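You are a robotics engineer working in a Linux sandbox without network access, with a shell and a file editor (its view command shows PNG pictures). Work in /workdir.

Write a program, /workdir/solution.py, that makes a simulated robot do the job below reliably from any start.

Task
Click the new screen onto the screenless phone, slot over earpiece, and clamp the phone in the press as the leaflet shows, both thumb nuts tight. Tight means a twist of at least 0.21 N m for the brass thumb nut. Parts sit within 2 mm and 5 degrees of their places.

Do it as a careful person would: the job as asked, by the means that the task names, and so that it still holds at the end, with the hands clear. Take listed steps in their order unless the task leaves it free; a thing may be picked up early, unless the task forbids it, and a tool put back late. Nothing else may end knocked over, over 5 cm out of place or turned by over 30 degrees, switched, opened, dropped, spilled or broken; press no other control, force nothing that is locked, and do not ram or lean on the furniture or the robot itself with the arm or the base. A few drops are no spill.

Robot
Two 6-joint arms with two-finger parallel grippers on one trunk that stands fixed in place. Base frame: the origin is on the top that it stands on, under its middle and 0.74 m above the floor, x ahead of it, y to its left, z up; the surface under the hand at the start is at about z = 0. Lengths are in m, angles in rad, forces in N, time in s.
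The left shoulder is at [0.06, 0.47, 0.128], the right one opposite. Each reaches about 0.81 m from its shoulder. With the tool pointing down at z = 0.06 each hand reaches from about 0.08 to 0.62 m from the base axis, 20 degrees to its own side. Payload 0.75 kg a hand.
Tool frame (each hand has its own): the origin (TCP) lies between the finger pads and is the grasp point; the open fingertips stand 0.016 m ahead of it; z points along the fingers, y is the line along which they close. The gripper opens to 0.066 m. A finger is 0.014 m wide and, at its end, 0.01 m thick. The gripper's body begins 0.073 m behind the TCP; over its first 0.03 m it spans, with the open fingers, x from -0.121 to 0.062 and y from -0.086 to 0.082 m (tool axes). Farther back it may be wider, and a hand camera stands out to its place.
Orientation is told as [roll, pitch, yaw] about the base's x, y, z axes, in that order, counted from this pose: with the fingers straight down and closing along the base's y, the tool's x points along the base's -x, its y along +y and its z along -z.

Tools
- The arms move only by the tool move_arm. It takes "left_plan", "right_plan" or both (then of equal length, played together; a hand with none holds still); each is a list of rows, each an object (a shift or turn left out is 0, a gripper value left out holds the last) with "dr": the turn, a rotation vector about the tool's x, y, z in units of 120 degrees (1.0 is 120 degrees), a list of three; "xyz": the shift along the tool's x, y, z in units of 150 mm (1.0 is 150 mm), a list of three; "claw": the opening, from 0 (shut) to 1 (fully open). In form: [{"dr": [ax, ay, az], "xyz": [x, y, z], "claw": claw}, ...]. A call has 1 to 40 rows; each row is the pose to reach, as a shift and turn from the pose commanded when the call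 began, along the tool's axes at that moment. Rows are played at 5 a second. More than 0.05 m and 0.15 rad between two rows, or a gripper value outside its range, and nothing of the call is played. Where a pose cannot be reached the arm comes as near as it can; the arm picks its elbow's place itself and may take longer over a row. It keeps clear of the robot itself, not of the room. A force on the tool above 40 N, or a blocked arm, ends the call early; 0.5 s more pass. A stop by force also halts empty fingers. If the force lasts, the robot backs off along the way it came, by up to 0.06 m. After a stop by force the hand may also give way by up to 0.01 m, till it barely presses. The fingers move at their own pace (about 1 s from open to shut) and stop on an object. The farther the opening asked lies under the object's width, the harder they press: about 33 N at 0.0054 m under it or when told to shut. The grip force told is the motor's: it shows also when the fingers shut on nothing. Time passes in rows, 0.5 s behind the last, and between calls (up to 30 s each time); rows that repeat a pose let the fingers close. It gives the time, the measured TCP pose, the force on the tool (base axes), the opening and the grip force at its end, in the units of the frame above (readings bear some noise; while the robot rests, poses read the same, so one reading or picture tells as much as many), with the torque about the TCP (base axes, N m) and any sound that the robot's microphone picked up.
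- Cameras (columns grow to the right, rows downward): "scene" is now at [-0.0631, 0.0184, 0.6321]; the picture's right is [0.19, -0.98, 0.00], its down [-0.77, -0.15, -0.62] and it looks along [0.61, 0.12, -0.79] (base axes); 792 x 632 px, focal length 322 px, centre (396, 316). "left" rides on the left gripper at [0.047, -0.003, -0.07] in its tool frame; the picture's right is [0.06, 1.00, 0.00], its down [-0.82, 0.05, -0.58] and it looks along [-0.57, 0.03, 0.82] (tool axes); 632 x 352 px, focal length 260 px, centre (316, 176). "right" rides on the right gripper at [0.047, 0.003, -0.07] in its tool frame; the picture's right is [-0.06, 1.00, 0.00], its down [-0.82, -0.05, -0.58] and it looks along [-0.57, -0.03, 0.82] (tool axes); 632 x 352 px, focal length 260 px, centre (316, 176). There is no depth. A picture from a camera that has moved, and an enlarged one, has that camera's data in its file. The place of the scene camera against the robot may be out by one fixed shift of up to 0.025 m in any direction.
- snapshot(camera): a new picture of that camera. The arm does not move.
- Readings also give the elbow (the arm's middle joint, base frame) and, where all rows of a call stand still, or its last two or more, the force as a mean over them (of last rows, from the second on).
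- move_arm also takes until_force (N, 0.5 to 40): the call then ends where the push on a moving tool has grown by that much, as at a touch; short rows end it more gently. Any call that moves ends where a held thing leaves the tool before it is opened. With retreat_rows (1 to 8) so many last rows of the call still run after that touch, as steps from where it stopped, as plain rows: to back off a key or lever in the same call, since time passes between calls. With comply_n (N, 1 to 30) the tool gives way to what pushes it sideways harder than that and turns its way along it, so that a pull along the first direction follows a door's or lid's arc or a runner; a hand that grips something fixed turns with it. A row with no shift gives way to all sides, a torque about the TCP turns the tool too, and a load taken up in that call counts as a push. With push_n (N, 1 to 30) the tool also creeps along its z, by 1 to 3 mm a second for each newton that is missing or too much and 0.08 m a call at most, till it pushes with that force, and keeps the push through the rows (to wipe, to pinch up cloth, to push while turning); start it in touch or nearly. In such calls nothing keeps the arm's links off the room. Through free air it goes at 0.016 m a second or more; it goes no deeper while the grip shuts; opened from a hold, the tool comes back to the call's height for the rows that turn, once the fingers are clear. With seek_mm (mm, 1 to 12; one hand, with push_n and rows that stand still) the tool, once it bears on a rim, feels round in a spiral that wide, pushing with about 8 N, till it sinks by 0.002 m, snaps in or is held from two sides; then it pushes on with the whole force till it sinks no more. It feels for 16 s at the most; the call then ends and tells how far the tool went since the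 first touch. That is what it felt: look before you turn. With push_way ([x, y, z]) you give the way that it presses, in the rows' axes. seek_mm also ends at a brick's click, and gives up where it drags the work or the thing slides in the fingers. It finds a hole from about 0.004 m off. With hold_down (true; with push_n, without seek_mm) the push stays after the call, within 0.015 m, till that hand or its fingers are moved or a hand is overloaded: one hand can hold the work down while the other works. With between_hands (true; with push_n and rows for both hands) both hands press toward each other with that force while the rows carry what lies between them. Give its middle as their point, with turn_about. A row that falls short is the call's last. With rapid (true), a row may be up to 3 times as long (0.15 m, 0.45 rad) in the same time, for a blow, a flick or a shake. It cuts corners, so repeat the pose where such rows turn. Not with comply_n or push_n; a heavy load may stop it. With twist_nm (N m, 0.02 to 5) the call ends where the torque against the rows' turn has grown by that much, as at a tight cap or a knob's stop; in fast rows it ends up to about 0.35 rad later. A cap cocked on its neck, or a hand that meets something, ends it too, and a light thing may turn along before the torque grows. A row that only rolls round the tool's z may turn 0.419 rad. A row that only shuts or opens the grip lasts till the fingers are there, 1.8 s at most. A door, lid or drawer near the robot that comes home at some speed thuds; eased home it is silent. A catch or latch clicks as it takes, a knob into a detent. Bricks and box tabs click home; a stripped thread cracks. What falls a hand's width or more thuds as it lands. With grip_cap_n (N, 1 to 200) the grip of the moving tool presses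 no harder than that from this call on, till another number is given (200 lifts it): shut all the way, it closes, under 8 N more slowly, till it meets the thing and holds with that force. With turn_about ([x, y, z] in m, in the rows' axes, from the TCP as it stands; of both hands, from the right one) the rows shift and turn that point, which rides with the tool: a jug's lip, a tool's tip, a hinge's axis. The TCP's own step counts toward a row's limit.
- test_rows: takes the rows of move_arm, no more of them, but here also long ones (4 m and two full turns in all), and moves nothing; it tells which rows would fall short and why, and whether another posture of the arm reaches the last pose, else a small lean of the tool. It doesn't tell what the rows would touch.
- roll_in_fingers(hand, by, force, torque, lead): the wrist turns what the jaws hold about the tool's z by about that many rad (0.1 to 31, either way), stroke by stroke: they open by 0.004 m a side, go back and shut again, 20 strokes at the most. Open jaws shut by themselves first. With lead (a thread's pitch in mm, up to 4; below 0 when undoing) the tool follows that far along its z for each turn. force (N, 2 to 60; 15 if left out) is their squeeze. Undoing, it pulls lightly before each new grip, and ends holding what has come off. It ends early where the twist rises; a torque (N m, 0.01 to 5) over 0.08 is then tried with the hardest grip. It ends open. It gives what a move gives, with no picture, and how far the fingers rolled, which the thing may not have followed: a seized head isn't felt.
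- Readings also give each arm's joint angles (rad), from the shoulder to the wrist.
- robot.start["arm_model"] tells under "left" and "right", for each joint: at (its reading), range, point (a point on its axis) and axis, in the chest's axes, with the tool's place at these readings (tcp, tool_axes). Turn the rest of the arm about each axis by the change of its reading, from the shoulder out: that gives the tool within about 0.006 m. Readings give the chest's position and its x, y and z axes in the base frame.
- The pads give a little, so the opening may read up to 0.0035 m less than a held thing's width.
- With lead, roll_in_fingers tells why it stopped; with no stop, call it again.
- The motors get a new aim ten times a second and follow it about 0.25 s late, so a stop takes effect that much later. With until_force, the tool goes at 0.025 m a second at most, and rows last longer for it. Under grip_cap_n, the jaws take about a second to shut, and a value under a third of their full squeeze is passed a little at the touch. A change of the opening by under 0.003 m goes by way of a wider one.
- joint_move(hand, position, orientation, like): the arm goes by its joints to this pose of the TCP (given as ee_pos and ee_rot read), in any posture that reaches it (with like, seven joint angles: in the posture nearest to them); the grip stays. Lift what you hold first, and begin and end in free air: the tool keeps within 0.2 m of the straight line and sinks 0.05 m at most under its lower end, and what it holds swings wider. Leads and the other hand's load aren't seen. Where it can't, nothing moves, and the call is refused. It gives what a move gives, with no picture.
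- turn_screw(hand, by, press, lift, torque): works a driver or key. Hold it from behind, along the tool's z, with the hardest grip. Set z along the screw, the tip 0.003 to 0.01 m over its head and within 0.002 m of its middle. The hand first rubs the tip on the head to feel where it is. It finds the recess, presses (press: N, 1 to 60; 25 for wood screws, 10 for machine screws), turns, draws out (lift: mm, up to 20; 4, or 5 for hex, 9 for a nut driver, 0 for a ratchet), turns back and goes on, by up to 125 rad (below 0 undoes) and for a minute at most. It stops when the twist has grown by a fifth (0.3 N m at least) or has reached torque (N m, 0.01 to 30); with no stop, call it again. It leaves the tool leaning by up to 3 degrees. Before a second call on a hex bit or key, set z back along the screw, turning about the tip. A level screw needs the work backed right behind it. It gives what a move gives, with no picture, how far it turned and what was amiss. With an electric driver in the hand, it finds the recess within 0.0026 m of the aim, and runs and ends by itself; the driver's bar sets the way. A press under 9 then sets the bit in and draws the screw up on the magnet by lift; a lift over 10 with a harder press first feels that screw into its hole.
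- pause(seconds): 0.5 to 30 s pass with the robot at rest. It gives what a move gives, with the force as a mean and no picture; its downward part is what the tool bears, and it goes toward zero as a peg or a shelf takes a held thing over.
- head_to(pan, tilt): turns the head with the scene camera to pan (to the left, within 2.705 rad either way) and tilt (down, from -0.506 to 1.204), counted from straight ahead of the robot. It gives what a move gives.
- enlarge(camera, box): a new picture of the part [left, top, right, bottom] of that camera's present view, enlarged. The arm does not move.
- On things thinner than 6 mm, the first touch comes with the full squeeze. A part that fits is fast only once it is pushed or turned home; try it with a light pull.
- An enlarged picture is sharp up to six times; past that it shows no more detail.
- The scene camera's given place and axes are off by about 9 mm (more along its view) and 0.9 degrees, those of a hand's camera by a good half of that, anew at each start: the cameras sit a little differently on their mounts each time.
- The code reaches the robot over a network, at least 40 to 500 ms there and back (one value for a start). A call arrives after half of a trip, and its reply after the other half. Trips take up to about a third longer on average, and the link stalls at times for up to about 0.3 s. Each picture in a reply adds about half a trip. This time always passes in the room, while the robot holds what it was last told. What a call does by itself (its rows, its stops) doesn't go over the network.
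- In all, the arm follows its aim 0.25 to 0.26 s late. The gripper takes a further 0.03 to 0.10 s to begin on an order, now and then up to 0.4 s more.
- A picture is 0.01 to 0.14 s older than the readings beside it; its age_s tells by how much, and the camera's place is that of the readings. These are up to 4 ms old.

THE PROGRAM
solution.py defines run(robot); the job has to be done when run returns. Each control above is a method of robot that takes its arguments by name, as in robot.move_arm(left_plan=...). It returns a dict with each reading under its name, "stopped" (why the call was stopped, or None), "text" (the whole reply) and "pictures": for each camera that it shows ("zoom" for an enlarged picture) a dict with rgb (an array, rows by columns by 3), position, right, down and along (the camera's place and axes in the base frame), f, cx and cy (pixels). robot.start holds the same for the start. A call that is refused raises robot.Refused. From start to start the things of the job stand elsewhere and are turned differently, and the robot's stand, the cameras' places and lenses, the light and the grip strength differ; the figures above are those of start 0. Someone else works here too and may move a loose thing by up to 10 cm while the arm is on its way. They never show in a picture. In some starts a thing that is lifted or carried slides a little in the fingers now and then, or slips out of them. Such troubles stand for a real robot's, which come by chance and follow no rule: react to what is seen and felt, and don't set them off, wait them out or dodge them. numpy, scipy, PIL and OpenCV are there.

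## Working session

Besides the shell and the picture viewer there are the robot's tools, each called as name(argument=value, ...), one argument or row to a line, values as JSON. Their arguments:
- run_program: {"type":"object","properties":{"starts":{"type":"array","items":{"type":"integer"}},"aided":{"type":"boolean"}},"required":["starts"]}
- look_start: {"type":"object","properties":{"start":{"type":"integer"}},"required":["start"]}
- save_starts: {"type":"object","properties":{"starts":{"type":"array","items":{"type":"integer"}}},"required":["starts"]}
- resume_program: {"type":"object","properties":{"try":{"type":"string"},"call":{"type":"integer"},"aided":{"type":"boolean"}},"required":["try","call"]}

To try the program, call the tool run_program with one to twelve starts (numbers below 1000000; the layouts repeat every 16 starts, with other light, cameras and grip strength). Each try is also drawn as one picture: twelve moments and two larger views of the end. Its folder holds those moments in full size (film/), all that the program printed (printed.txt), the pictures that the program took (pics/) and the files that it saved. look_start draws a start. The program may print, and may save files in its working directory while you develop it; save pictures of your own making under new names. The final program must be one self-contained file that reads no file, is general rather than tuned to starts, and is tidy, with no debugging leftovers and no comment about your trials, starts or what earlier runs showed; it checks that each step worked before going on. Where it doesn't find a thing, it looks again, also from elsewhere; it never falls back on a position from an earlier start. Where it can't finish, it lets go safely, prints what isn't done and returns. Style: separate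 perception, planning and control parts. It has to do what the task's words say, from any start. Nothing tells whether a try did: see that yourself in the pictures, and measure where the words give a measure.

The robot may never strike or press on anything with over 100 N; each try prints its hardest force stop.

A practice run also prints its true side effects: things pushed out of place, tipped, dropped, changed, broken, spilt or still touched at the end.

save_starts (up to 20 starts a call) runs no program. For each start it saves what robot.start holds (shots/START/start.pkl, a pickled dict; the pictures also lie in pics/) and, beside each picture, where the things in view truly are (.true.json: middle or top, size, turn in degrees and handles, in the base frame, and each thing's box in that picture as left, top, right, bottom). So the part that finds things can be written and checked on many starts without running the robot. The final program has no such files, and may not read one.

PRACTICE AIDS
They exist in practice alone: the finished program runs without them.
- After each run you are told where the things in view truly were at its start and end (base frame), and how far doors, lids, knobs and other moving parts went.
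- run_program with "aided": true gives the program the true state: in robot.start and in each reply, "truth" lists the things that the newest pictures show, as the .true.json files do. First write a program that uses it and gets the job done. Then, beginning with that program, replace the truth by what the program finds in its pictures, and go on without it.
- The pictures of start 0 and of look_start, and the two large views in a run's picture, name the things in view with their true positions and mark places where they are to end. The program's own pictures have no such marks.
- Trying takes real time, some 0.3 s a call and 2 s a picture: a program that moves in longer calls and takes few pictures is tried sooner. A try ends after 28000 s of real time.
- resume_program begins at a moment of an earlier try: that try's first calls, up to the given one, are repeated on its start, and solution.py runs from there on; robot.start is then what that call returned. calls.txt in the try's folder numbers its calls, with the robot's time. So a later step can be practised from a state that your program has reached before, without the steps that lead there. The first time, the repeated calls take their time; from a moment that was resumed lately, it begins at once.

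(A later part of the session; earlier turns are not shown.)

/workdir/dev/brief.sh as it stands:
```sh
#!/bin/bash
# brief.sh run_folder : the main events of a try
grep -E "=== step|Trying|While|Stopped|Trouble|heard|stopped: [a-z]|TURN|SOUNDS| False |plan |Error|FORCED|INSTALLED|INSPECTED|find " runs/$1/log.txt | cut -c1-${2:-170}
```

```bash
cd /workdir; dev/brief.sh 036_start9 200; cat build.sh; cat dev/mk.sh dev/drops.py
```

```text
[  0    1s] === step 0 look at the bench
[  5   14s] find mould True (198.4 290.1 9.7 | -3.3 -4.6 34.6) f.mould:1.00/227
[  6   17s] find plate True (438.3 253.5 15.6 | 0.5 -0.6 83.5) f.plate:1.00/152
[ 10   39s] find pad False (0.0 0.0 0.0 | 0.0 0.0 0.0) f.pad:0.22/152
[ 11   52s] find screen True (272.7 -302.6 13.4 | -0.0 0.5 -102.1) f.screen:0.99/156
[ 12   58s] find phone True (190.7 -286.4 10.4 | -0.0 0.5 -102.1) f.phone:1.00/222
[ 13   61s] find nut True (214.9 -103.4 -0.1 | 0.3 0.3 0.0) f.nut:0.96/81
[ 14   63s] find nut True (184.6 -390.3 0.1 | 0.8 -0.0 -0.0) f.nut:0.98/82
[ 16   72s] === step 1 put the mould on the studs
[ 16   72s] plan mould ('1.90', 'left', 'grasp', '(-0.2 0.0 14.5 | 0.0 -15.0 0.0)', 'goal', '(319.3 -34.8 14.0 | 0.0 0.0 -90.1)')
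[ 27  116s] FORCED DROP mould row 7 of 11 at (322.0 -34.8 67.1 | 0.2 -0.2 -90.1)
[ 28  118s] Trying again: forced drop of the mould.
[ 33  133s] find mould True (272.5 -40.5 14.1 | -18.5 2.3 97.9) f.mould:1.00/218
[ 36  144s] INSPECTED mould (272.4 -40.5 14.1 | -18.2 2.6 97.8) in press (-5.7 47.0 13.8 | -18.4 2.8 7.8)
[ 36  145s] plan mould ('0.61', 'right', 'grasp', '(4.0 0.0 13.5 | 0.0 0.0 0.0)', 'goal', '(319.3 -34.8 14.0 | 0.0 0.0 89.9)')
[ 62  199s] INSTALLED mould
[ 62  199s] === step 2 lay the phone in the mould
[ 62  199s] plan phone ('0.30', 'right', 'grasp', '(-4.0 0.0 11.3 | 0.0 0.0 180.0)', 'goal', '(320.0 -34.8 22.0 | 0.0 0.0 -89.9)')
[ 72  232s] FORCED DROP phone row 3 of 11 at (280.6 -35.8 35.5 | 0.3 -0.0 -90.1)
[ 73  232s] Trying again: forced drop of the phone.
[ 79  253s] find phone True (235.9 -33.1 0.0 | -0.7 0.5 -87.0) f.phone:0.96/222
[ 82  266s] INSPECTED phone (235.9 -33.1 0.0 | 0.0 0.0 -87.1) in press (1.5 83.4 -0.4 | 0.2 -0.1 -177.0)
[ 82  267s] plan phone None
[ 82  268s] plan phone None
[ 82  269s] plan phone ('0.58', 'right', 'grasp', '(-4.0 0.0 12.8 | 0.0 0.0 180.0)', 'goal', '(320.2 -34.9 22.0 | 0.0 0.0 -89.9)')
[ 82  270s] plan phone ('0.58', 'right', 'grasp', '(-4.0 0.0 12.8 | 0.0 0.0 180.0)', 'goal', '(320.2 -34.9 22.0 | 0.0 0.0 -89.9)')
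[ 82  270s] plan phone ('0.58', 'right', 'grasp', '(-4.0 0.0 12.8 | 0.0 0.0 180.0)', 'goal', '(320.2 -34.9 22.0 | 0.0 0.0 -89.9)')
[ 82  270s] plan phone ('0.58', 'right', 'grasp', '(-4.0 0.0 12.8 | 0.0 0.0 180.0)', 'goal', '(320.2 -34.9 22.0 | 0.0 0.0 -89.9)')
[ 82  271s] plan drag phone ('right', '(235.7 -29.2 21.3 | 0.0 0.0 92.9)', array([-19.56,   4.18,   0.  ]))
[ 92  313s] find phone True (211.7 -26.8 0.4 | -0.6 0.5 -87.6) f.phone:0.95/222
[ 95  326s] INSPECTED phone (211.9 -27.0 0.0 | 0.0 0.0 -87.8) in press (7.7 107.4 -0.5 | 0.2 -0.1 -177.7)
[ 95  326s] plan phone ('1.17', 'right', 'grasp', '(-4.0 0.0 15.8 | 0.0 0.0 180.0)', 'goal', '(320.0 -35.0 22.0 | 0.0 0.0 -89.9)')
[122  402s] INSTALLED phone
[122  402s] === step 3 lay the screen on the phone
[122  403s] plan screen ('0.38', 'right', 'grasp', '(-4.0 0.0 9.3 | 0.0 0.0 180.0)', 'goal', '(320.1 -35.4 28.5 | 0.0 0.0 -89.7)')
[132  435s] FORCED DROP screen row 4 of 10 at (306.3 -36.4 46.9 | 0.2 0.0 -89.7)
[133  436s] Trying again: forced drop of the screen.
[139  478s] find screen False (306.3 -36.4 46.9 | 0.2 0.0 -89.7) f.screen:0.20/42
[141  494s] find screen True (247.8 -35.1 7.7 | 14.7 0.1 -90.5) c.screen:1.00/156
[144  509s] INSPECTED screen (248.1 -35.8 9.0 | 14.5 -0.1 -90.6) in press (-1.1 71.3 8.6 | 14.8 -0.2 179.5)
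[144  509s] plan screen ('1.75', 'right', 'grasp', '(-4.0 0.0 16.2 | 0.0 0.0 180.0)', 'goal', '(319.9 -35.3 28.5 | 0.0 0.0 -89.7)')
[154  527s] Trying again: the fingers missed the screen.
[163  570s] find screen True (259.2 -36.4 12.0 | -18.9 -0.4 90.0) f.screen:0.12/87
[166  582s] INSPECTED screen (260.1 -36.4 10.4 | -19.2 0.0 89.7) in press (-1.6 59.3 10.1 | -19.5 0.2 -0.2)
[166  583s] plan screen None
[166  584s] plan screen None
[166  586s] plan screen ('1.58', 'right', 'grasp', '(4.0 0.0 12.8 | 0.0 0.0 0.0)', 'goal', '(320.4 -35.4 28.5 | 0.0 0.0 -89.9)')
[166  586s] plan screen ('1.58', 'right', 'grasp', '(4.0 0.0 12.8 | 0.0 0.0 0.0)', 'goal', '(320.4 -35.4 28.5 | 0.0 0.0 -89.9)')
[166  586s] plan screen ('1.58', 'right', 'grasp', '(4.0 0.0 12.8 | 0.0 0.0 0.0)', 'goal', '(320.4 -35.4 28.5 | 0.0 0.0 -89.9)')
[166  587s] plan screen ('1.57', 'right', 'grasp', '(4.0 0.0 12.8 | 0.0 0.0 0.0)', 'goal', '(320.4 -35.4 28.5 | 0.0 0.0 -89.9)')
[166  587s] plan drag screen ('right', '(259.4 -32.4 28.1 | 0.0 0.0 89.7)', array([-38.59,  10.53,   0.  ]))
[175  625s] find screen True (243.1 -33.1 2.8 | -0.7 0.4 -90.4) f.screen:1.00/156
[178  637s] INSPECTED screen (244.6 -33.1 0.0 | 0.0 0.0 -90.6) in press (1.6 74.7 -0.4 | 0.3 -0.1 179.5)
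[178  638s] plan screen None
[178  639s] plan screen None
[178  641s] plan screen ('0.97', 'right', 'grasp', '(-4.0 0.0 12.8 | 0.0 0.0 180.0)', 'goal', '(320.7 -35.4 28.5 | 0.0 0.0 -89.8)')
[178  641s] plan screen ('0.97', 'right', 'grasp', '(-4.0 0.0 12.8 | 0.0 0.0 180.0)', 'goal', '(320.7 -35.4 28.5 | 0.0 0.0 -89.8)')
[178  642s] plan screen ('0.96', 'right', 'grasp', '(-4.0 0.0 12.8 | 0.0 0.0 180.0)', 'goal', '(320.7 -35.4 28.5 | 0.0 0.0 -89.8)')
[178  642s] plan screen ('0.96', 'right', 'grasp', '(-4.0 0.0 12.8 | 0.0 0.0 180.0)', 'goal', '(320.7 -35.4 28.5 | 0.0 0.0 -89.8)')
[178  642s] plan drag screen ('right', '(244.7 -29.1 17.8 | 0.0 0.0 89.4)', array([-19.27,   5.36,   0.  ]))
[187  681s] find screen True (218.4 -23.1 3.1 | -0.6 0.4 -90.0) f.screen:1.00/156
[190  695s] INSPECTED screen (219.9 -23.1 0.0 | 0.0 0.0 -90.0) in press (11.5 99.4 -0.5 | 0.3 -0.1 -179.9)
[190  695s] plan screen ('1.56', 'right', 'grasp', '(-4.0 0.0 15.8 | 0.0 0.0 180.0)', 'goal', '(320.8 -35.7 28.5 | 0.0 0.0 -89.8)')
[203  731s]     move_arm stopped: stopped in row 4 (right hand): the held thing left the tool; the commanded pose is now the measured one ['stopped in row 4 (right hand): the held thing left the tool;
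[204  731s] Trying again: the right arm was stopped in row 4 (right hand): the held thing left the tool.
[209  752s] find screen True (241.2 -38.4 10.8 | -0.6 -7.2 -88.8) f.screen:1.00/156
[212  763s] INSPECTED screen (242.1 -38.5 9.1 | -0.3 -7.2 -88.8) in press (-3.8 77.2 8.7 | -0.0 -7.3 -178.8)
[212  764s] plan screen ('4.29', 'right', 'grasp', '(28.8 0.0 17.3 | 0.0 -10.0 180.0)', 'goal', '(320.7 -35.5 28.5 | 0.0 0.0 -89.9)')
[222  786s] stack screen False {} hand moved (0.00 0.00 0.00 | 0.00 0.00 0.00) err (-4.85 0.82 0.58 | -0.17 0.06 -4.02)
[222  786s] Trying again: the screen is not to be seen in the hand.
[231  819s] find screen True (243.5 -38.0 10.6 | -0.7 -7.1 -89.8) f.screen:1.00/156
[234  831s] INSPECTED screen (244.4 -38.1 8.9 | -0.2 -7.1 -89.8) in press (-3.4 74.9 8.5 | 0.0 -7.2 -179.8)
[234  831s] plan screen ('4.33', 'right', 'grasp', '(28.8 0.0 17.6 | 0.0 -10.0 180.0)', 'goal', '(320.7 -35.4 28.5 | 0.0 0.0 -89.8)')
[241  846s] Trying again: the fingers missed the screen.
[246  866s] find screen True (243.7 -33.3 2.6 | -0.6 0.5 -89.9) f.screen:1.00/156
[249  879s] INSPECTED screen (245.1 -33.2 0.0 | 0.0 0.0 -90.1) in press (1.5 74.2 -0.4 | 0.3 -0.1 179.9)
[249  879s] plan screen None
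[249  880s] plan screen None
[249  881s] plan screen ('0.97', 'right', 'grasp', '(-4.0 0.0 12.8 | 0.0 0.0 180.0)', 'goal', '(320.7 -35.4 28.5 | 0.0 0.0 -89.8)')
[249  881s] plan screen ('0.97', 'right', 'grasp', '(-4.0 0.0 12.8 | 0.0 0.0 180.0)', 'goal', '(320.7 -35.4 28.5 | 0.0 0.0 -89.8)')
[249  882s] plan screen ('0.97', 'right', 'grasp', '(-4.0 0.0 12.8 | 0.0 0.0 180.0)', 'goal', '(320.7 -35.4 28.5 | 0.0 0.0 -89.8)')
[249  882s] plan screen ('0.96', 'right', 'grasp', '(-4.0 0.0 12.8 | 0.0 0.0 180.0)', 'goal', '(320.7 -35.4 28.5 | 0.0 0.0 -89.8)')
[249  882s] plan drag screen ('right', '(245.1 -29.2 17.8 | 0.0 0.0 89.9)', array([-19.31,   5.22,   0.  ]))
[258  920s] find screen True (219.4 -25.0 2.8 | -0.6 0.4 -90.2) f.screen:1.00/156
[261  933s] INSPECTED screen (220.7 -25.0 0.0 | 0.0 0.0 -90.2) in press (9.7 98.6 -0.5 | 0.3 -0.1 179.8)
[261  933s] plan screen ('1.56', 'right', 'grasp', '(-4.0 0.0 15.8 | 0.0 0.0 180.0)', 'goal', '(320.8 -35.7 28.5 | 0.0 0.0 -89.8)')
[274  967s]     move_arm stopped: stopped in row 4 (right hand): the held thing left the tool; the commanded pose is now the measured one ['stopped in row 4 (right hand): the held thing left the tool;
[275  968s] Trying again: the right arm was stopped in row 4 (right hand): the held thing left the tool.
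[280  984s] find screen True (243.2 -36.6 2.5 | -0.7 0.5 -89.5) f.screen:1.00/156
[283  995s] INSPECTED screen (244.5 -36.6 0.0 | 0.0 0.0 -89.7) in press (-1.9 74.8 -0.4 | 0.3 -0.1 -179.6)
[283  995s] plan screen None
[283  996s] plan screen None
[283  997s] plan screen ('0.97', 'right', 'grasp', '(-4.0 0.0 12.8 | 0.0 0.0 180.0)', 'goal', '(320.7 -35.5 28.5 | 0.0 0.0 -89.8)')
[283  997s] plan screen ('0.97', 'right', 'grasp', '(-4.0 0.0 12.8 | 0.0 0.0 180.0)', 'goal', '(320.7 -35.5 28.5 | 0.0 0.0 -89.8)')
[283  998s] plan screen ('0.97', 'right', 'grasp', '(-4.0 0.0 12.8 | 0.0 0.0 180.0)', 'goal', '(320.7 -35.5 28.5 | 0.0 0.0 -89.8)')
[283  998s] plan screen ('0.96', 'right', 'grasp', '(-4.0 0.0 12.8 | 0.0 0.0 180.0)', 'goal', '(320.7 -35.5 28.5 | 0.0 0.0 -89.8)')
[283  998s] plan drag screen ('right', '(244.5 -32.6 17.8 | 0.0 0.0 90.3)', array([-19.35,   5.07,   0.  ]))
[292 1035s] find screen True (219.9 -28.9 2.8 | -0.6 0.5 -90.1) f.screen:1.00/156
[295 1047s] INSPECTED screen (221.2 -28.8 0.0 | 0.0 0.0 -90.2) in press (5.8 98.1 -0.5 | 0.3 -0.1 179.9)
[295 1047s] plan screen ('1.57', 'right', 'grasp', '(-4.0 0.0 15.8 | 0.0 0.0 180.0)', 'goal', '(320.8 -35.7 28.5 | 0.0 0.0 -89.8)')
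[308 1081s]     move_arm stopped: stopped in row 10 (right hand): the held thing left the tool; the commanded pose is now the measured one ['stopped in row 10 (right hand): the held thing left the too
[309 1081s] Trying again: the right arm was stopped in row 10 (right hand): the held thing left the tool.
[314 1098s] find screen True (310.6 -37.0 30.5 | -0.6 0.5 -89.7) f.screen:1.00/156
[317 1107s] INSPECTED screen (311.8 -36.9 28.5 | -0.3 0.4 -89.8) in press (-2.1 7.6 28.5 | -0.1 0.3 -179.7)
[317 1108s] plan screen ('1.37', 'right', 'grasp', '(-4.0 0.0 14.5 | 0.0 0.0 180.0)', 'goal', '(320.6 -35.7 28.5 | 0.0 0.0 -89.9)')
[336 1158s] INSTALLED screen
[336 1158s] === step 4 click the screen on
[341 1168s]     move_arm stopped: None ['heard: snap']
[344 1175s] === step 5 lay the pad on
[352 1210s] find pad False (0.0 0.0 0.0 | 0.0 0.0 0.0) f.pad:0.21/152
[354 1228s] find pad False (0.0 0.0 0.0 | 0.0 0.0 0.0) 
[356 1248s] find pad True (364.3 249.5 15.7 | 0.3 0.9 83.2) c.pad:0.20/33
[359 1264s] INSPECTED pad (366.5 253.6 14.9 | 0.9 -0.3 83.4) in press (288.5 -46.8 14.5 | 0.6 -0.2 -6.6)
[359 1264s] plan pad ('1.72', 'left', 'grasp', '(-0.2 0.0 14.0 | 0.0 -15.0 0.0)', 'goal', '(319.3 -34.8 29.5 | 0.0 0.0 -90.1)')
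[369 1293s] FORCED DROP pad row 2 of 10 at (281.5 -34.8 73.9 | 0.1 -0.4 -89.8)
[370 1294s] Trying again: forced drop of the pad.
[380 1336s] find pad False (281.5 -34.8 73.9 | 0.1 -0.4 -89.8) f.pad:0.18/152
[382 1351s] find pad True (237.1 -33.9 9.6 | -1.8 5.4 90.3) c.pad:0.56/144
[385 1365s] INSPECTED pad (238.1 -34.6 10.1 | 1.0 5.3 90.4) in press (0.1 81.2 9.7 | 0.7 5.5 0.4)
[385 1365s] plan pad ('2.63', 'right', 'grasp', '(-9.4 0.0 19.0 | 0.0 -5.0 0.0)', 'goal', '(319.3 -34.8 29.5 | 0.0 0.0 89.9)')
[410 1420s] INSTALLED pad
[410 1420s] === step 6 lay the plate on
[410 1420s] plan plate ('3.00', 'left', 'grasp', '(-0.2 0.0 15.0 | 0.0 -15.0 0.0)', 'goal', '(319.3 -34.8 37.5 | 0.0 0.0 -90.1)')
[423 1459s] FORCED DROP plate row 7 of 11 at (320.7 -34.3 69.7 | 0.3 -0.8 -90.3)
[424 1460s] Trying again: forced drop of the plate.
[429 1473s] find plate True (237.9 -32.5 10.0 | 2.2 4.2 89.2) f.plate:0.96/144
[432 1485s] INSPECTED plate (237.6 -32.5 10.5 | 2.0 4.9 88.8) in press (2.2 81.8 10.1 | 1.8 5.1 -1.2)
[432 1486s] plan plate ('1.81', 'right', 'grasp', '(4.0 0.0 20.7 | 0.0 0.0 0.0)', 'goal', '(319.3 -34.8 37.5 | 0.0 0.0 89.9)')
[457 1546s] INSTALLED plate
[457 1546s] === step 7 run the nuts down
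[457 1546s] plan nut ('1.25', 'right', 'grasp', '(-4.1 0.0 19.5 | 0.0 -15.0 0.0)', 'goal', '(319.4 49.2 55.3 | 0.0 0.0 59.9)')
[457 1547s] plan nut ('0.26', 'right', 'grasp', '(0.0 0.0 17.8 | 0.0 0.0 0.0)', 'goal', '(319.2 -118.8 55.3 | 0.0 0.0 59.9)')
[457 1547s] plan nut ('0.06', 'right', 'grasp', '(0.0 0.0 17.8 | 0.0 0.0 0.0)', 'goal', '(319.2 -118.8 55.3 | 0.0 0.0 59.9)')
[457 1549s] plan nut ('2.04', 'right', 'grasp', '(4.1 0.0 17.5 | 0.0 15.0 0.0)', 'goal', '(319.4 49.2 55.3 | 0.0 0.0 -135.1)')
[457 1549s] plan nut ('1.25', 'right', 'grasp', '(-4.1 0.0 19.5 | 0.0 -15.0 0.0)', 'goal', '(319.4 49.2 55.3 | 0.0 0.0 59.9)')
[465 1572s] FORCED DROP nut row 7 of 13 at (236.8 34.0 62.0 | 0.0 0.2 59.9)
[466 1573s] Trying again: forced drop of the nut.
[471 1586s] find nut True (244.4 -22.0 0.0 | 0.1 0.5 0.0) f.nut:0.98/80
[474 1599s] INSPECTED nut (244.6 -21.9 0.0 | 0.0 0.0 -0.0) in press (12.8 74.7 -0.4 | -0.1 -0.3 -90.0)
[474 1599s] plan nut ('0.22', 'left', 'grasp', '(0.0 0.0 17.8 | 0.0 0.0 0.0)', 'goal', '(319.4 49.2 55.3 | 0.0 0.0 -60.1)')
[519 1708s] Trying again: the nut does not line up.
[528 1733s] find nut True (257.8 -20.8 -0.1 | 0.2 0.3 0.0) f.nut:0.98/80
[531 1746s] INSPECTED nut (257.7 -20.5 0.0 | 0.0 0.0 -0.2) in press (14.2 61.6 -0.3 | -0.1 -0.3 -90.1)
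[531 1746s] plan nut ('0.43', 'left', 'grasp', '(0.0 0.0 17.8 | 0.0 0.0 0.0)', 'goal', '(319.4 49.2 55.3 | 0.0 0.0 -60.1)')
[543 1772s] Trying again: the fingers find no room beside the nut.
[548 1784s] find nut True (257.9 -20.8 -0.1 | 0.2 0.3 0.0) f.nut:0.98/81
[551 1795s] INSPECTED nut (257.7 -20.6 0.0 | 0.0 0.0 0.0) in press (14.1 61.7 -0.3 | -0.1 -0.3 -89.9)
[551 1795s] plan nut ('0.72', 'left', 'grasp', '(0.0 0.0 17.8 | 0.0 0.0 0.0)', 'goal', '(319.4 49.2 55.3 | 0.0 0.0 -60.1)')
[563 1818s] Trying again: the fingers find no room beside the nut.
[568 1830s] find nut True (257.8 -20.7 -0.0 | 0.2 0.3 0.0) f.nut:0.98/81
[571 1840s] INSPECTED nut (257.6 -20.6 0.0 | 0.0 0.0 0.0) in press (14.1 61.7 -0.3 | -0.1 -0.3 -89.9)
[571 1841s] plan nut ('0.87', 'left', 'grasp', '(0.0 0.0 17.8 | 0.0 0.0 0.0)', 'goal', '(319.4 49.2 55.3 | 0.0 0.0 -60.1)')
[583 1865s] Trying again: the fingers find no room beside the nut.
[588 1875s] find nut True (257.8 -20.8 -0.1 | 0.1 0.3 0.0) f.nut:0.98/80
[591 1887s] INSPECTED nut (257.7 -20.6 0.0 | 0.0 0.0 0.1) in press (14.1 61.6 -0.3 | -0.1 -0.3 -89.9)
[591 1888s] plan nut ('0.98', 'left', 'grasp', '(1.4 0.0 17.8 | 0.0 5.0 0.0)', 'goal', '(319.4 49.2 55.3 | 0.0 0.0 -60.1)')
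[708 2184s] plan nut ('0.02', 'left', 'grasp', '(0.0 0.0 17.8 | 0.0 0.0 0.0)', 'goal', '(319.4 49.2 55.3 | 0.0 0.0 -60.1)')
[733 2244s] INSTALLED nut
[733 2244s] plan nut ('0.26', 'right', 'grasp', '(0.0 0.0 17.8 | 0.0 0.0 0.0)', 'goal', '(319.2 -118.8 55.3 | 0.0 0.0 59.9)')
[739 2260s] Trying again: the right arm was out of reach.
[745 2271s] find nut True (194.6 -400.0 0.7 | 0.7 0.5 0.0) f.nut:0.98/82
[748 2280s] INSPECTED nut (193.1 -398.0 4.0 | 0.0 0.0 0.0) in press (-363.3 125.8 4.2 | -0.1 -0.3 -89.9)
[748 2281s] plan nut ('0.44', 'right', 'grasp', '(1.4 0.0 17.8 | 0.0 5.0 0.0)', 'goal', '(319.2 -118.8 55.3 | 0.0 0.0 59.9)')
[758 2319s] FORCED DROP nut row 5 of 11 at (297.8 -119.3 71.8 | 0.5 0.9 59.4)
[759 2321s] Trying again: forced drop of the nut.
[767 2348s] find nut True (183.3 -124.2 15.7 | -179.4 1.0 0.0) f.nut:0.99/101
[770 2364s] INSPECTED nut (182.6 -123.9 17.5 | -179.6 0.5 -0.0) in press (-89.3 136.7 17.1 | -179.7 0.3 -90.0)
[770 2383s] plan tip ('9.1', 'right', '(176.9 -123.0 20.4 | 0.0 -46.0 -9.1)', '(141.6 -110.0 22.8 | -0.0 36.0 80.9)', 'tilt 179 -> 97')
[788 2473s] find nut True (141.4 -112.0 21.5 | 91.9 0.1 -8.2) f.nut:0.76/95
[791 2496s] INSPECTED nut (142.7 -112.6 18.4 | 93.6 0.2 -8.3) in press (-78.0 176.6 17.8 | 93.5 -0.1 -98.3)
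[791 2498s] plan tip ('1.5', 'right', '(141.4 -121.6 30.3 | 0.0 -15.0 81.7)', '(141.5 -69.9 21.6 | -0.0 36.0 81.7)', 'tilt 94 -> 43')
[806 2549s] find nut True (139.8 -73.2 1.6 | 0.2 0.2 0.0) f.nut:1.00/81
[809 2563s] INSPECTED nut (138.7 -72.9 4.3 | 0.3 1.3 -0.1) in press (-38.3 180.6 3.5 | 0.1 1.1 -90.1)
[809 2563s] plan nut ('0.05', 'right', 'grasp', '(0.0 0.0 17.8 | 0.0 0.0 0.0)', 'goal', '(319.2 -118.8 55.3 | 0.0 0.0 59.9)')
[823 2604s]     move_arm stopped: None ['heard: pop']
[878 2729s] Trying again: the nut does not go in.
[887 2764s] find nut True (140.8 -74.2 1.2 | 0.2 0.3 0.0) f.nut:0.99/81
[890 2780s] INSPECTED nut (138.8 -73.5 5.8 | 0.5 2.3 -0.0) in press (-38.9 180.5 5.1 | 0.4 2.0 -90.0)
[890 2780s] plan nut ('0.05', 'right', 'grasp', '(0.0 0.0 17.8 | 0.0 0.0 0.0)', 'goal', '(319.2 -118.8 55.3 | 0.0 0.0 59.9)')
[973 2968s] Trying again: the nut does not go in.
[982 3001s] find nut True (141.8 -74.2 1.7 | 0.5 0.1 0.0) f.nut:0.99/81
[985 3017s] INSPECTED nut (140.7 -74.2 3.8 | 0.1 1.4 0.1) in press (-39.6 178.6 3.1 | 0.0 1.1 -89.9)
[985 3017s] plan nut ('0.05', 'right', 'grasp', '(0.0 0.0 17.8 | 0.0 0.0 0.0)', 'goal', '(319.2 -118.8 55.3 | 0.0 0.0 59.9)')
[1015 3101s] INSTALLED nut
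[1015 3101s] SOUNDS ['snap', 'pop'] calls 1015 real 3101
#!/bin/bash
# build.sh final | build.sh dev [RESUME tuple] [LAST] [experiment file]
cd /workdir
cat src/*.py > solution.py
if [ "$1" != final ]; then
  cat dev/debug.py >> solution.py
  echo "RESUME = ${2:-None}" >> solution.py; echo "LAST = ${3:-99}" >> solution.py
  [ -n "$4" ] && cat "$4" >> solution.py
fi
python3 -c "compile(open('/workdir/solution.py').read(),'s','exec')" && wc -l solution.py
#!/bin/bash
# mk.sh "<settings>" RESUME LAST
cd /workdir; { cat dev/drops.py; echo "$1"; } > /tmp/exp.py; ./build.sh dev "${2:-None}" ${3:-7} /tmp/exp.py

# forced drops, to practise the recovery
_drop = {'armed': None, 'left': {}, 'rng': None}
def _arm_drop(s, arm, part, *places):
    caller = _sys._getframe(2).f_code.co_name
    if caller == 'bring_over' and _drop['left'].get(id(part), 0) > 0:
        _drop['left'][id(part)] -= 1
        _drop['late' if _drop['rng'].random() < LATE else 'armed'] = part
def _late_drop(s, out, b, arm, part, wide=False):
    if wide and _drop.get('late') is part: _drop['armed'], _drop['late'], _drop['range'] = part, None, (0.2, 0.8)
_wrap(Handler, 'look_at_held', _late_drop)
_wrap(Handler, 'carry', None, _arm_drop)
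_plain_play = Arm.play
def _dropping_play(self, aims, claw=None, **options):
    part = _drop['armed']
    if part is None: return _plain_play(self, aims, claw, **options)
    _drop['armed'] = None
    span = _drop.pop('range', DROP_RANGE); n = min(len(aims), 39); lo = int(n * span[0]); k = int(_drop['rng'].integers(max(lo, 2), max(int(n * span[1]), 3)))
    cut = aims[:min(k + 2, n)]; origin, rows = self.chain.pose(self.aim), []
    for aim in cut:
        step = between(origin, self.chain.pose(aim))
        rows.append({'xyz': (step[:3] / 0.15).tolist(), 'dr': (step[3:] / (120 * DEG)).tolist()})
    rows[min(k, len(rows)) - 1]['claw'] = min((self.gap + 9 * MM) / FULL_GAP, 1.0)
    self.command(self.robot.move_arm, **{self.side + '_plan': rows}); self.aim = cut[-1]
    _say('FORCED DROP', part.name, 'row', k, 'of', n, 'at', _p(part.world))
    part.attach(None); self.rest()
    raise Trouble('forced drop of the ' + part.name)
Arm.play = _dropping_play
_wrap(Planner, 'drag', lambda s, o, b, part, *a, **k: _say('plan drag', part.name, None if o is None else (o[0].side, _p(o[1] @ DOWN), o[2] * 1e3)))
_wrap(Planner, 'tipping', lambda s, o, b, part: _say('plan tip', None if o is None else ('%.1f' % o.cost, o.arm.side, _p(o.source @ o.grasp @ DOWN), _p(o.goal @ o.grasp @ DOWN), 'tilt %.0f -> %.0f' % (tilt_of(o.source) / DEG, tilt_of(o.goal) / DEG))))
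_wrap(Handler, 'install', lambda s, o, b, part, *a, **k: _say('INSTALLED', part.name))
_wrap(Handler, 'inspect', lambda s, o, b, part, *a, **k: _say('INSPECTED', part.name, _p(part.world), 'in press', _p(inv(s.bench.press.world) @ part.world)))
def experiment(job):
    b = job.bench
    _drop['rng'] = np.random.default_rng(int(abs(job.robot.start['left_ee_pos'][0]) * 1e5) + SEED)
    _drop['left'] = {id(p): DROPS.get(p.name, 0) for p in b.loose}
    if SKIP_RUN: Turner.run_down = lambda self, nut: None
    return RESUME[1] if RESUME else 0
```

```bash
cd /workdir; cat dev/debug.py
```

```text
# ---- development only ----
import pickle as _pickle, time as _time, os as _os, traceback as _tb, sys as _sys
import warnings as _w; _w.simplefilter('ignore', UserWarning)
np.set_printoptions(precision=2, suppress=True, linewidth=200)
_n = {'calls': 0, 'pic': 0, 't0': _time.time()}
_log = []
def _say(*a):
    with open('log.txt', 'a') as f: print('[%3d %4.0fs]' % (_n['calls'], _time.time() - _n['t0']), *a, file=f)
_print = print
def print(*a, **k):
    if k: return _print(*a, **k)
    _print(*a); _say(*a)
def _p(T):
    r = Rotation.from_matrix(T[:3, :3]).as_euler('xyz', degrees=True)
    return '(%.1f %.1f %.1f | %.1f %.1f %.1f)' % (*(T[:3, 3] * 1e3), *r)
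def _d(v):
    return '(%.2f %.2f %.2f | %.2f %.2f %.2f)' % (*(v[:3] * 1e3), *(v[3:] / DEG))
class _Robot:
    def __init__(s, r): s._r = r; s.start = r.start; s.Refused = r.Refused
    def __getattr__(s, k):
        if k.startswith('_'): raise AttributeError(k)
        f = getattr(s._r, k)
        def g(**kw):
            out = f(**kw); _n['calls'] += 1
            t = out.get('text', '')
            extra = [l for l in t.split('\n') if not l.startswith(('clock', 'left_', 'right_', 'chest', 'head pan', 'left joints allow', 'right joints allow', 'stops so far'))]
            if out.get('stopped') or out.get('heard') or (k not in ('snapshot', 'enlarge') and any(extra)): _say('   ', k, 'stopped:', out.get('stopped'), extra)
            return out
        return g
def _draw(fit, tag):
    views = []
    for v, _ in fit.pairs:
        if v not in views: views.append(v)
    ims = []
    for v in views:
        im = cv2.resize(np.clip(v.rgb[:, :, ::-1], 0, 255).astype(np.uint8), None, fx=1.5, fy=1.5, interpolation=cv2.INTER_CUBIC)
        for s in fit.sights:
            if s.view is v:
                good = (s.trust > 0) & (np.abs(s.misses()) < np.maximum(0.9, 0.35 * s.per_mm))
                for p, g in zip(s.pixels, good):
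                    q = (p + 0.5) * 1.5 - 0.5
                    cv2.circle(im, (int(q[0] * 16), int(q[1] * 16)), 16, (255, 255, 0) if g else (255, 0, 255), -1, cv2.LINE_AA, 4)
        ims.append(im)
    w = max(i.shape[1] for i in ims)
    cv2.imwrite('fit_%03d_%s.jpg' % (_n['calls'], tag), np.vstack([np.pad(i, ((0, 0), (0, w - i.shape[1]), (0, 0))) for i in ims]), [1, 88])
_last = {}
def _wrap(cls, name, after=None, before=None):
    f = getattr(cls, name)
    def g(self, *a, **k):
        b = before(self, *a, **k) if before else None
        out = f(self, *a, **k)
        if after: after(self, out, b, *a, **k)
        return out
    setattr(cls, name, g)
_wrap(Fit, 'refine', lambda s, o, b, *a, **k: _last.update(fit=s))
def _agree(fit):
    return ' '.join('%s%s:%.2f/%d' % ('c.' if s.view.camera.parent else 'f.', s.body.name, s.agreement(), len(s.edges)) for s in fit.sights if len(s.edges) >= 8)
def _sight_before(s, arm, *a, **k):
    part = a[0] if a else None
    return arm.hand.world.copy(), (part.local.copy() if part else None)
def _sight_after(tag):
    def f(s, out, b, arm, *a, **k):
        fit = _last['fit']; _draw(fit, tag); part = a[0] if a else None
        _say(tag, part.name if part else '', out, k, 'hand moved', _d(between(b[0], arm.hand.world)), 'err', _d(arm.error.at(arm.q)))
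        _say('      ', _agree(fit))
        if tag == 'nut': _say('       nut in press', _p(inv(s.press.world) @ part.world), 'moved', _d(between(b[1], part.local)))
        if tag == 'stack':
            _say('       part moved', _d(between(b[1], part.local)), 'in press', _p(inv(s.press.world) @ part.world), 'in hand', _p(DOWN @ inv(arm.hand.world) @ part.world))
            far = [v for v, _ in fit.pairs if v.camera is s.scene]; close = [v for v, _ in fit.pairs if v.camera is not s.scene]
            if far and out and False:
                T0 = part.world.copy(); f2 = Fit([(far[0], part)] + [(far[0], x) for x in s.stack if x is not part], {part: spread(20, 20, 5, 5 if part.shape.symmetry else .01), s.scene: spread(5, 5, 1, 1)}, s.blockers()).refine((1, .8, .5, .5))
                _say('       scene-only shift (base)', (part.world - T0)[:3, 3] * 1e3, 'rot', between(T0, part.world)[3:] / DEG); f2.undo()
        if tag == 'part':
            _say('       tip in part', apply(inv(part.world) @ arm.hand.world, FINGER_TIP) * 1e3)
    return f
_wrap(Bench, 'sight_part', _sight_after('part'), _sight_before)
_wrap(Bench, 'sight_stack', _sight_after('stack'), _sight_before)
_wrap(Bench, 'sight_nut', _sight_after('nut'), _sight_before)
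_wrap(Bench, 'align_with_arm', _sight_after('align'), _sight_before)
_wrap(Bench, 'find', lambda s, o, b, part, *a, **k: (_draw(_last['fit'], 'find') if o is not None else 0, _say('find', part.name, o is not None, _p(part.world), _agree(_last['fit']))))
_wrap(Bench, 'survey', lambda s, o, b: [_say('  ', x.name, _p(x.world)) for x in s.known])
def _played(s, out, b, aims, claw=None, **k):
    _log.append((s.side, _n['calls'], _sys._getframe(2).f_code.co_name, np.array(aims), s.q.copy(), s.bias.copy(), s.reply[s.side + '_force']))
    _say('   ', s.side[0], '/'.join(_sys._getframe(i).f_code.co_name for i in (2, 3, 4, 5) if _sys._getframe(i).f_code.co_name not in ('g', 'follow', '_dropping_play')), len(aims), 'rows; at', _p(s.hand.world @ DOWN), 'lag', np.round((s.q - s.aim - s.sag(s.q)) * 1e3, 1), 'F', s.reply[s.side + '_force'], 'Tz', s.reply[s.side + '_torque'][2], 'gap %.1f' % (s.gap * 1e3))
_wrap(Arm, 'play', _played)
_wrap(Planner, 'best', lambda s, o, b, part, *a, **k: _say('plan', part.name, None if o is None else ('%.2f' % o.cost, o.arm.side, 'grasp', _p(o.grasp @ DOWN), 'goal', _p(o.goal))))
_wrap(Turner, 'twist', lambda s, o, b, arm: _say('      twist %.2f wound %.3f lag %.3f Tz %.2f' % (o, arm.wound, arm.roll_lag, arm.reply[arm.side + '_torque'][2])))
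_wrap(Turner, 'turn_on', lambda s, o, b, nut, *a, **k: _say('TURN', s.bench.nuts.index(nut), a, '%.2f' % o, 'z %.2f' % (nut.world[2, 3] * 1e3)))
def _save(job, k):
    robots = [(o, o.robot) for o in [job, job.bench] + job.arms]
    for o, _ in robots: o.robot = None
    keep = job.bench.overview._maps; job.bench.overview._maps = {}
    for a in job.arms:
        a.reply = {x: y for x, y in a.reply.items() if x != 'pictures'}
        for v, _ in a.finger_views: v._maps = {}
    class P(_pickle.Pickler):
        def reducer_override(s, o):
            if isinstance(o, type) and o.__name__ in globals() and globals()[o.__name__] is o and o.__module__ == Job.__module__: return eval, (o.__name__,)
            return NotImplemented
    with open('state_%d.pkl' % k, 'wb') as f: P(f).dump(job)
    for o, r in robots: o.robot = r
    _say('=== saved state', k, 'at call', _n['calls'])
def _load(path, robot):
    class U(_pickle.Unpickler):
        def find_class(s, m, n):
            if n == 'eval': return lambda x: globals()[x]
            return super().find_class(m, n)
    job = U(open(path, 'rb')).load()
    for o in [job, job.bench] + job.arms: o.robot = robot
    return job
def run(robot):
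    robot = _Robot(robot); first = 0
    if RESUME:
        job = _load('/workdir/runs/%s/state_%d.pkl' % RESUME[:2], robot); first = RESUME[1]; _n['calls'] = RESUME[2]
        job.planner = Planner(job.bench, job.arms)
        for n in job.bench.nuts: n.shape = nut_shape()
        if not hasattr(job, 'sounds'):
            job.sounds = ['snap']
            for a in job.arms: a.sounds = job.sounds; a.load = 0.0; a.hand.shape = gripper_shape()
            for n in job.bench.nuts: n.shape = nut_shape()
        for a in job.arms: a.chain.clockwise = -np.sign(a.chain.axes[ROLL, 2])
        job.handler = Handler(job.arms, job.bench, job.planner)
        job.turner = Turner(job.bench, job.planner, job.handler)
    else:
        job = Job(robot)
        for a in job.arms: _say(a.side, 'mount', _d(between(a.mount, a.camera.local)))
    try:
        if 'experiment' in globals(): first = experiment(job)
        if first is None: return
        for k, (name, step) in enumerate(job.steps()):
            if k < first or k > LAST: continue
            _say('=== step', k, name); step(); _save(job, k + 1)
        if LAST > 50: job.withdraw()
    except Trouble:
        print(_tb.format_exc()); job.withdraw()
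    except Exception:
        print(_tb.format_exc())
    finally:
        print('SOUNDS', job.sounds, 'calls', _n['calls'], 'real %.0f' % (_time.time() - _n['t0']))
        _pickle.dump(_log, open('log.pkl', 'wb'))
```

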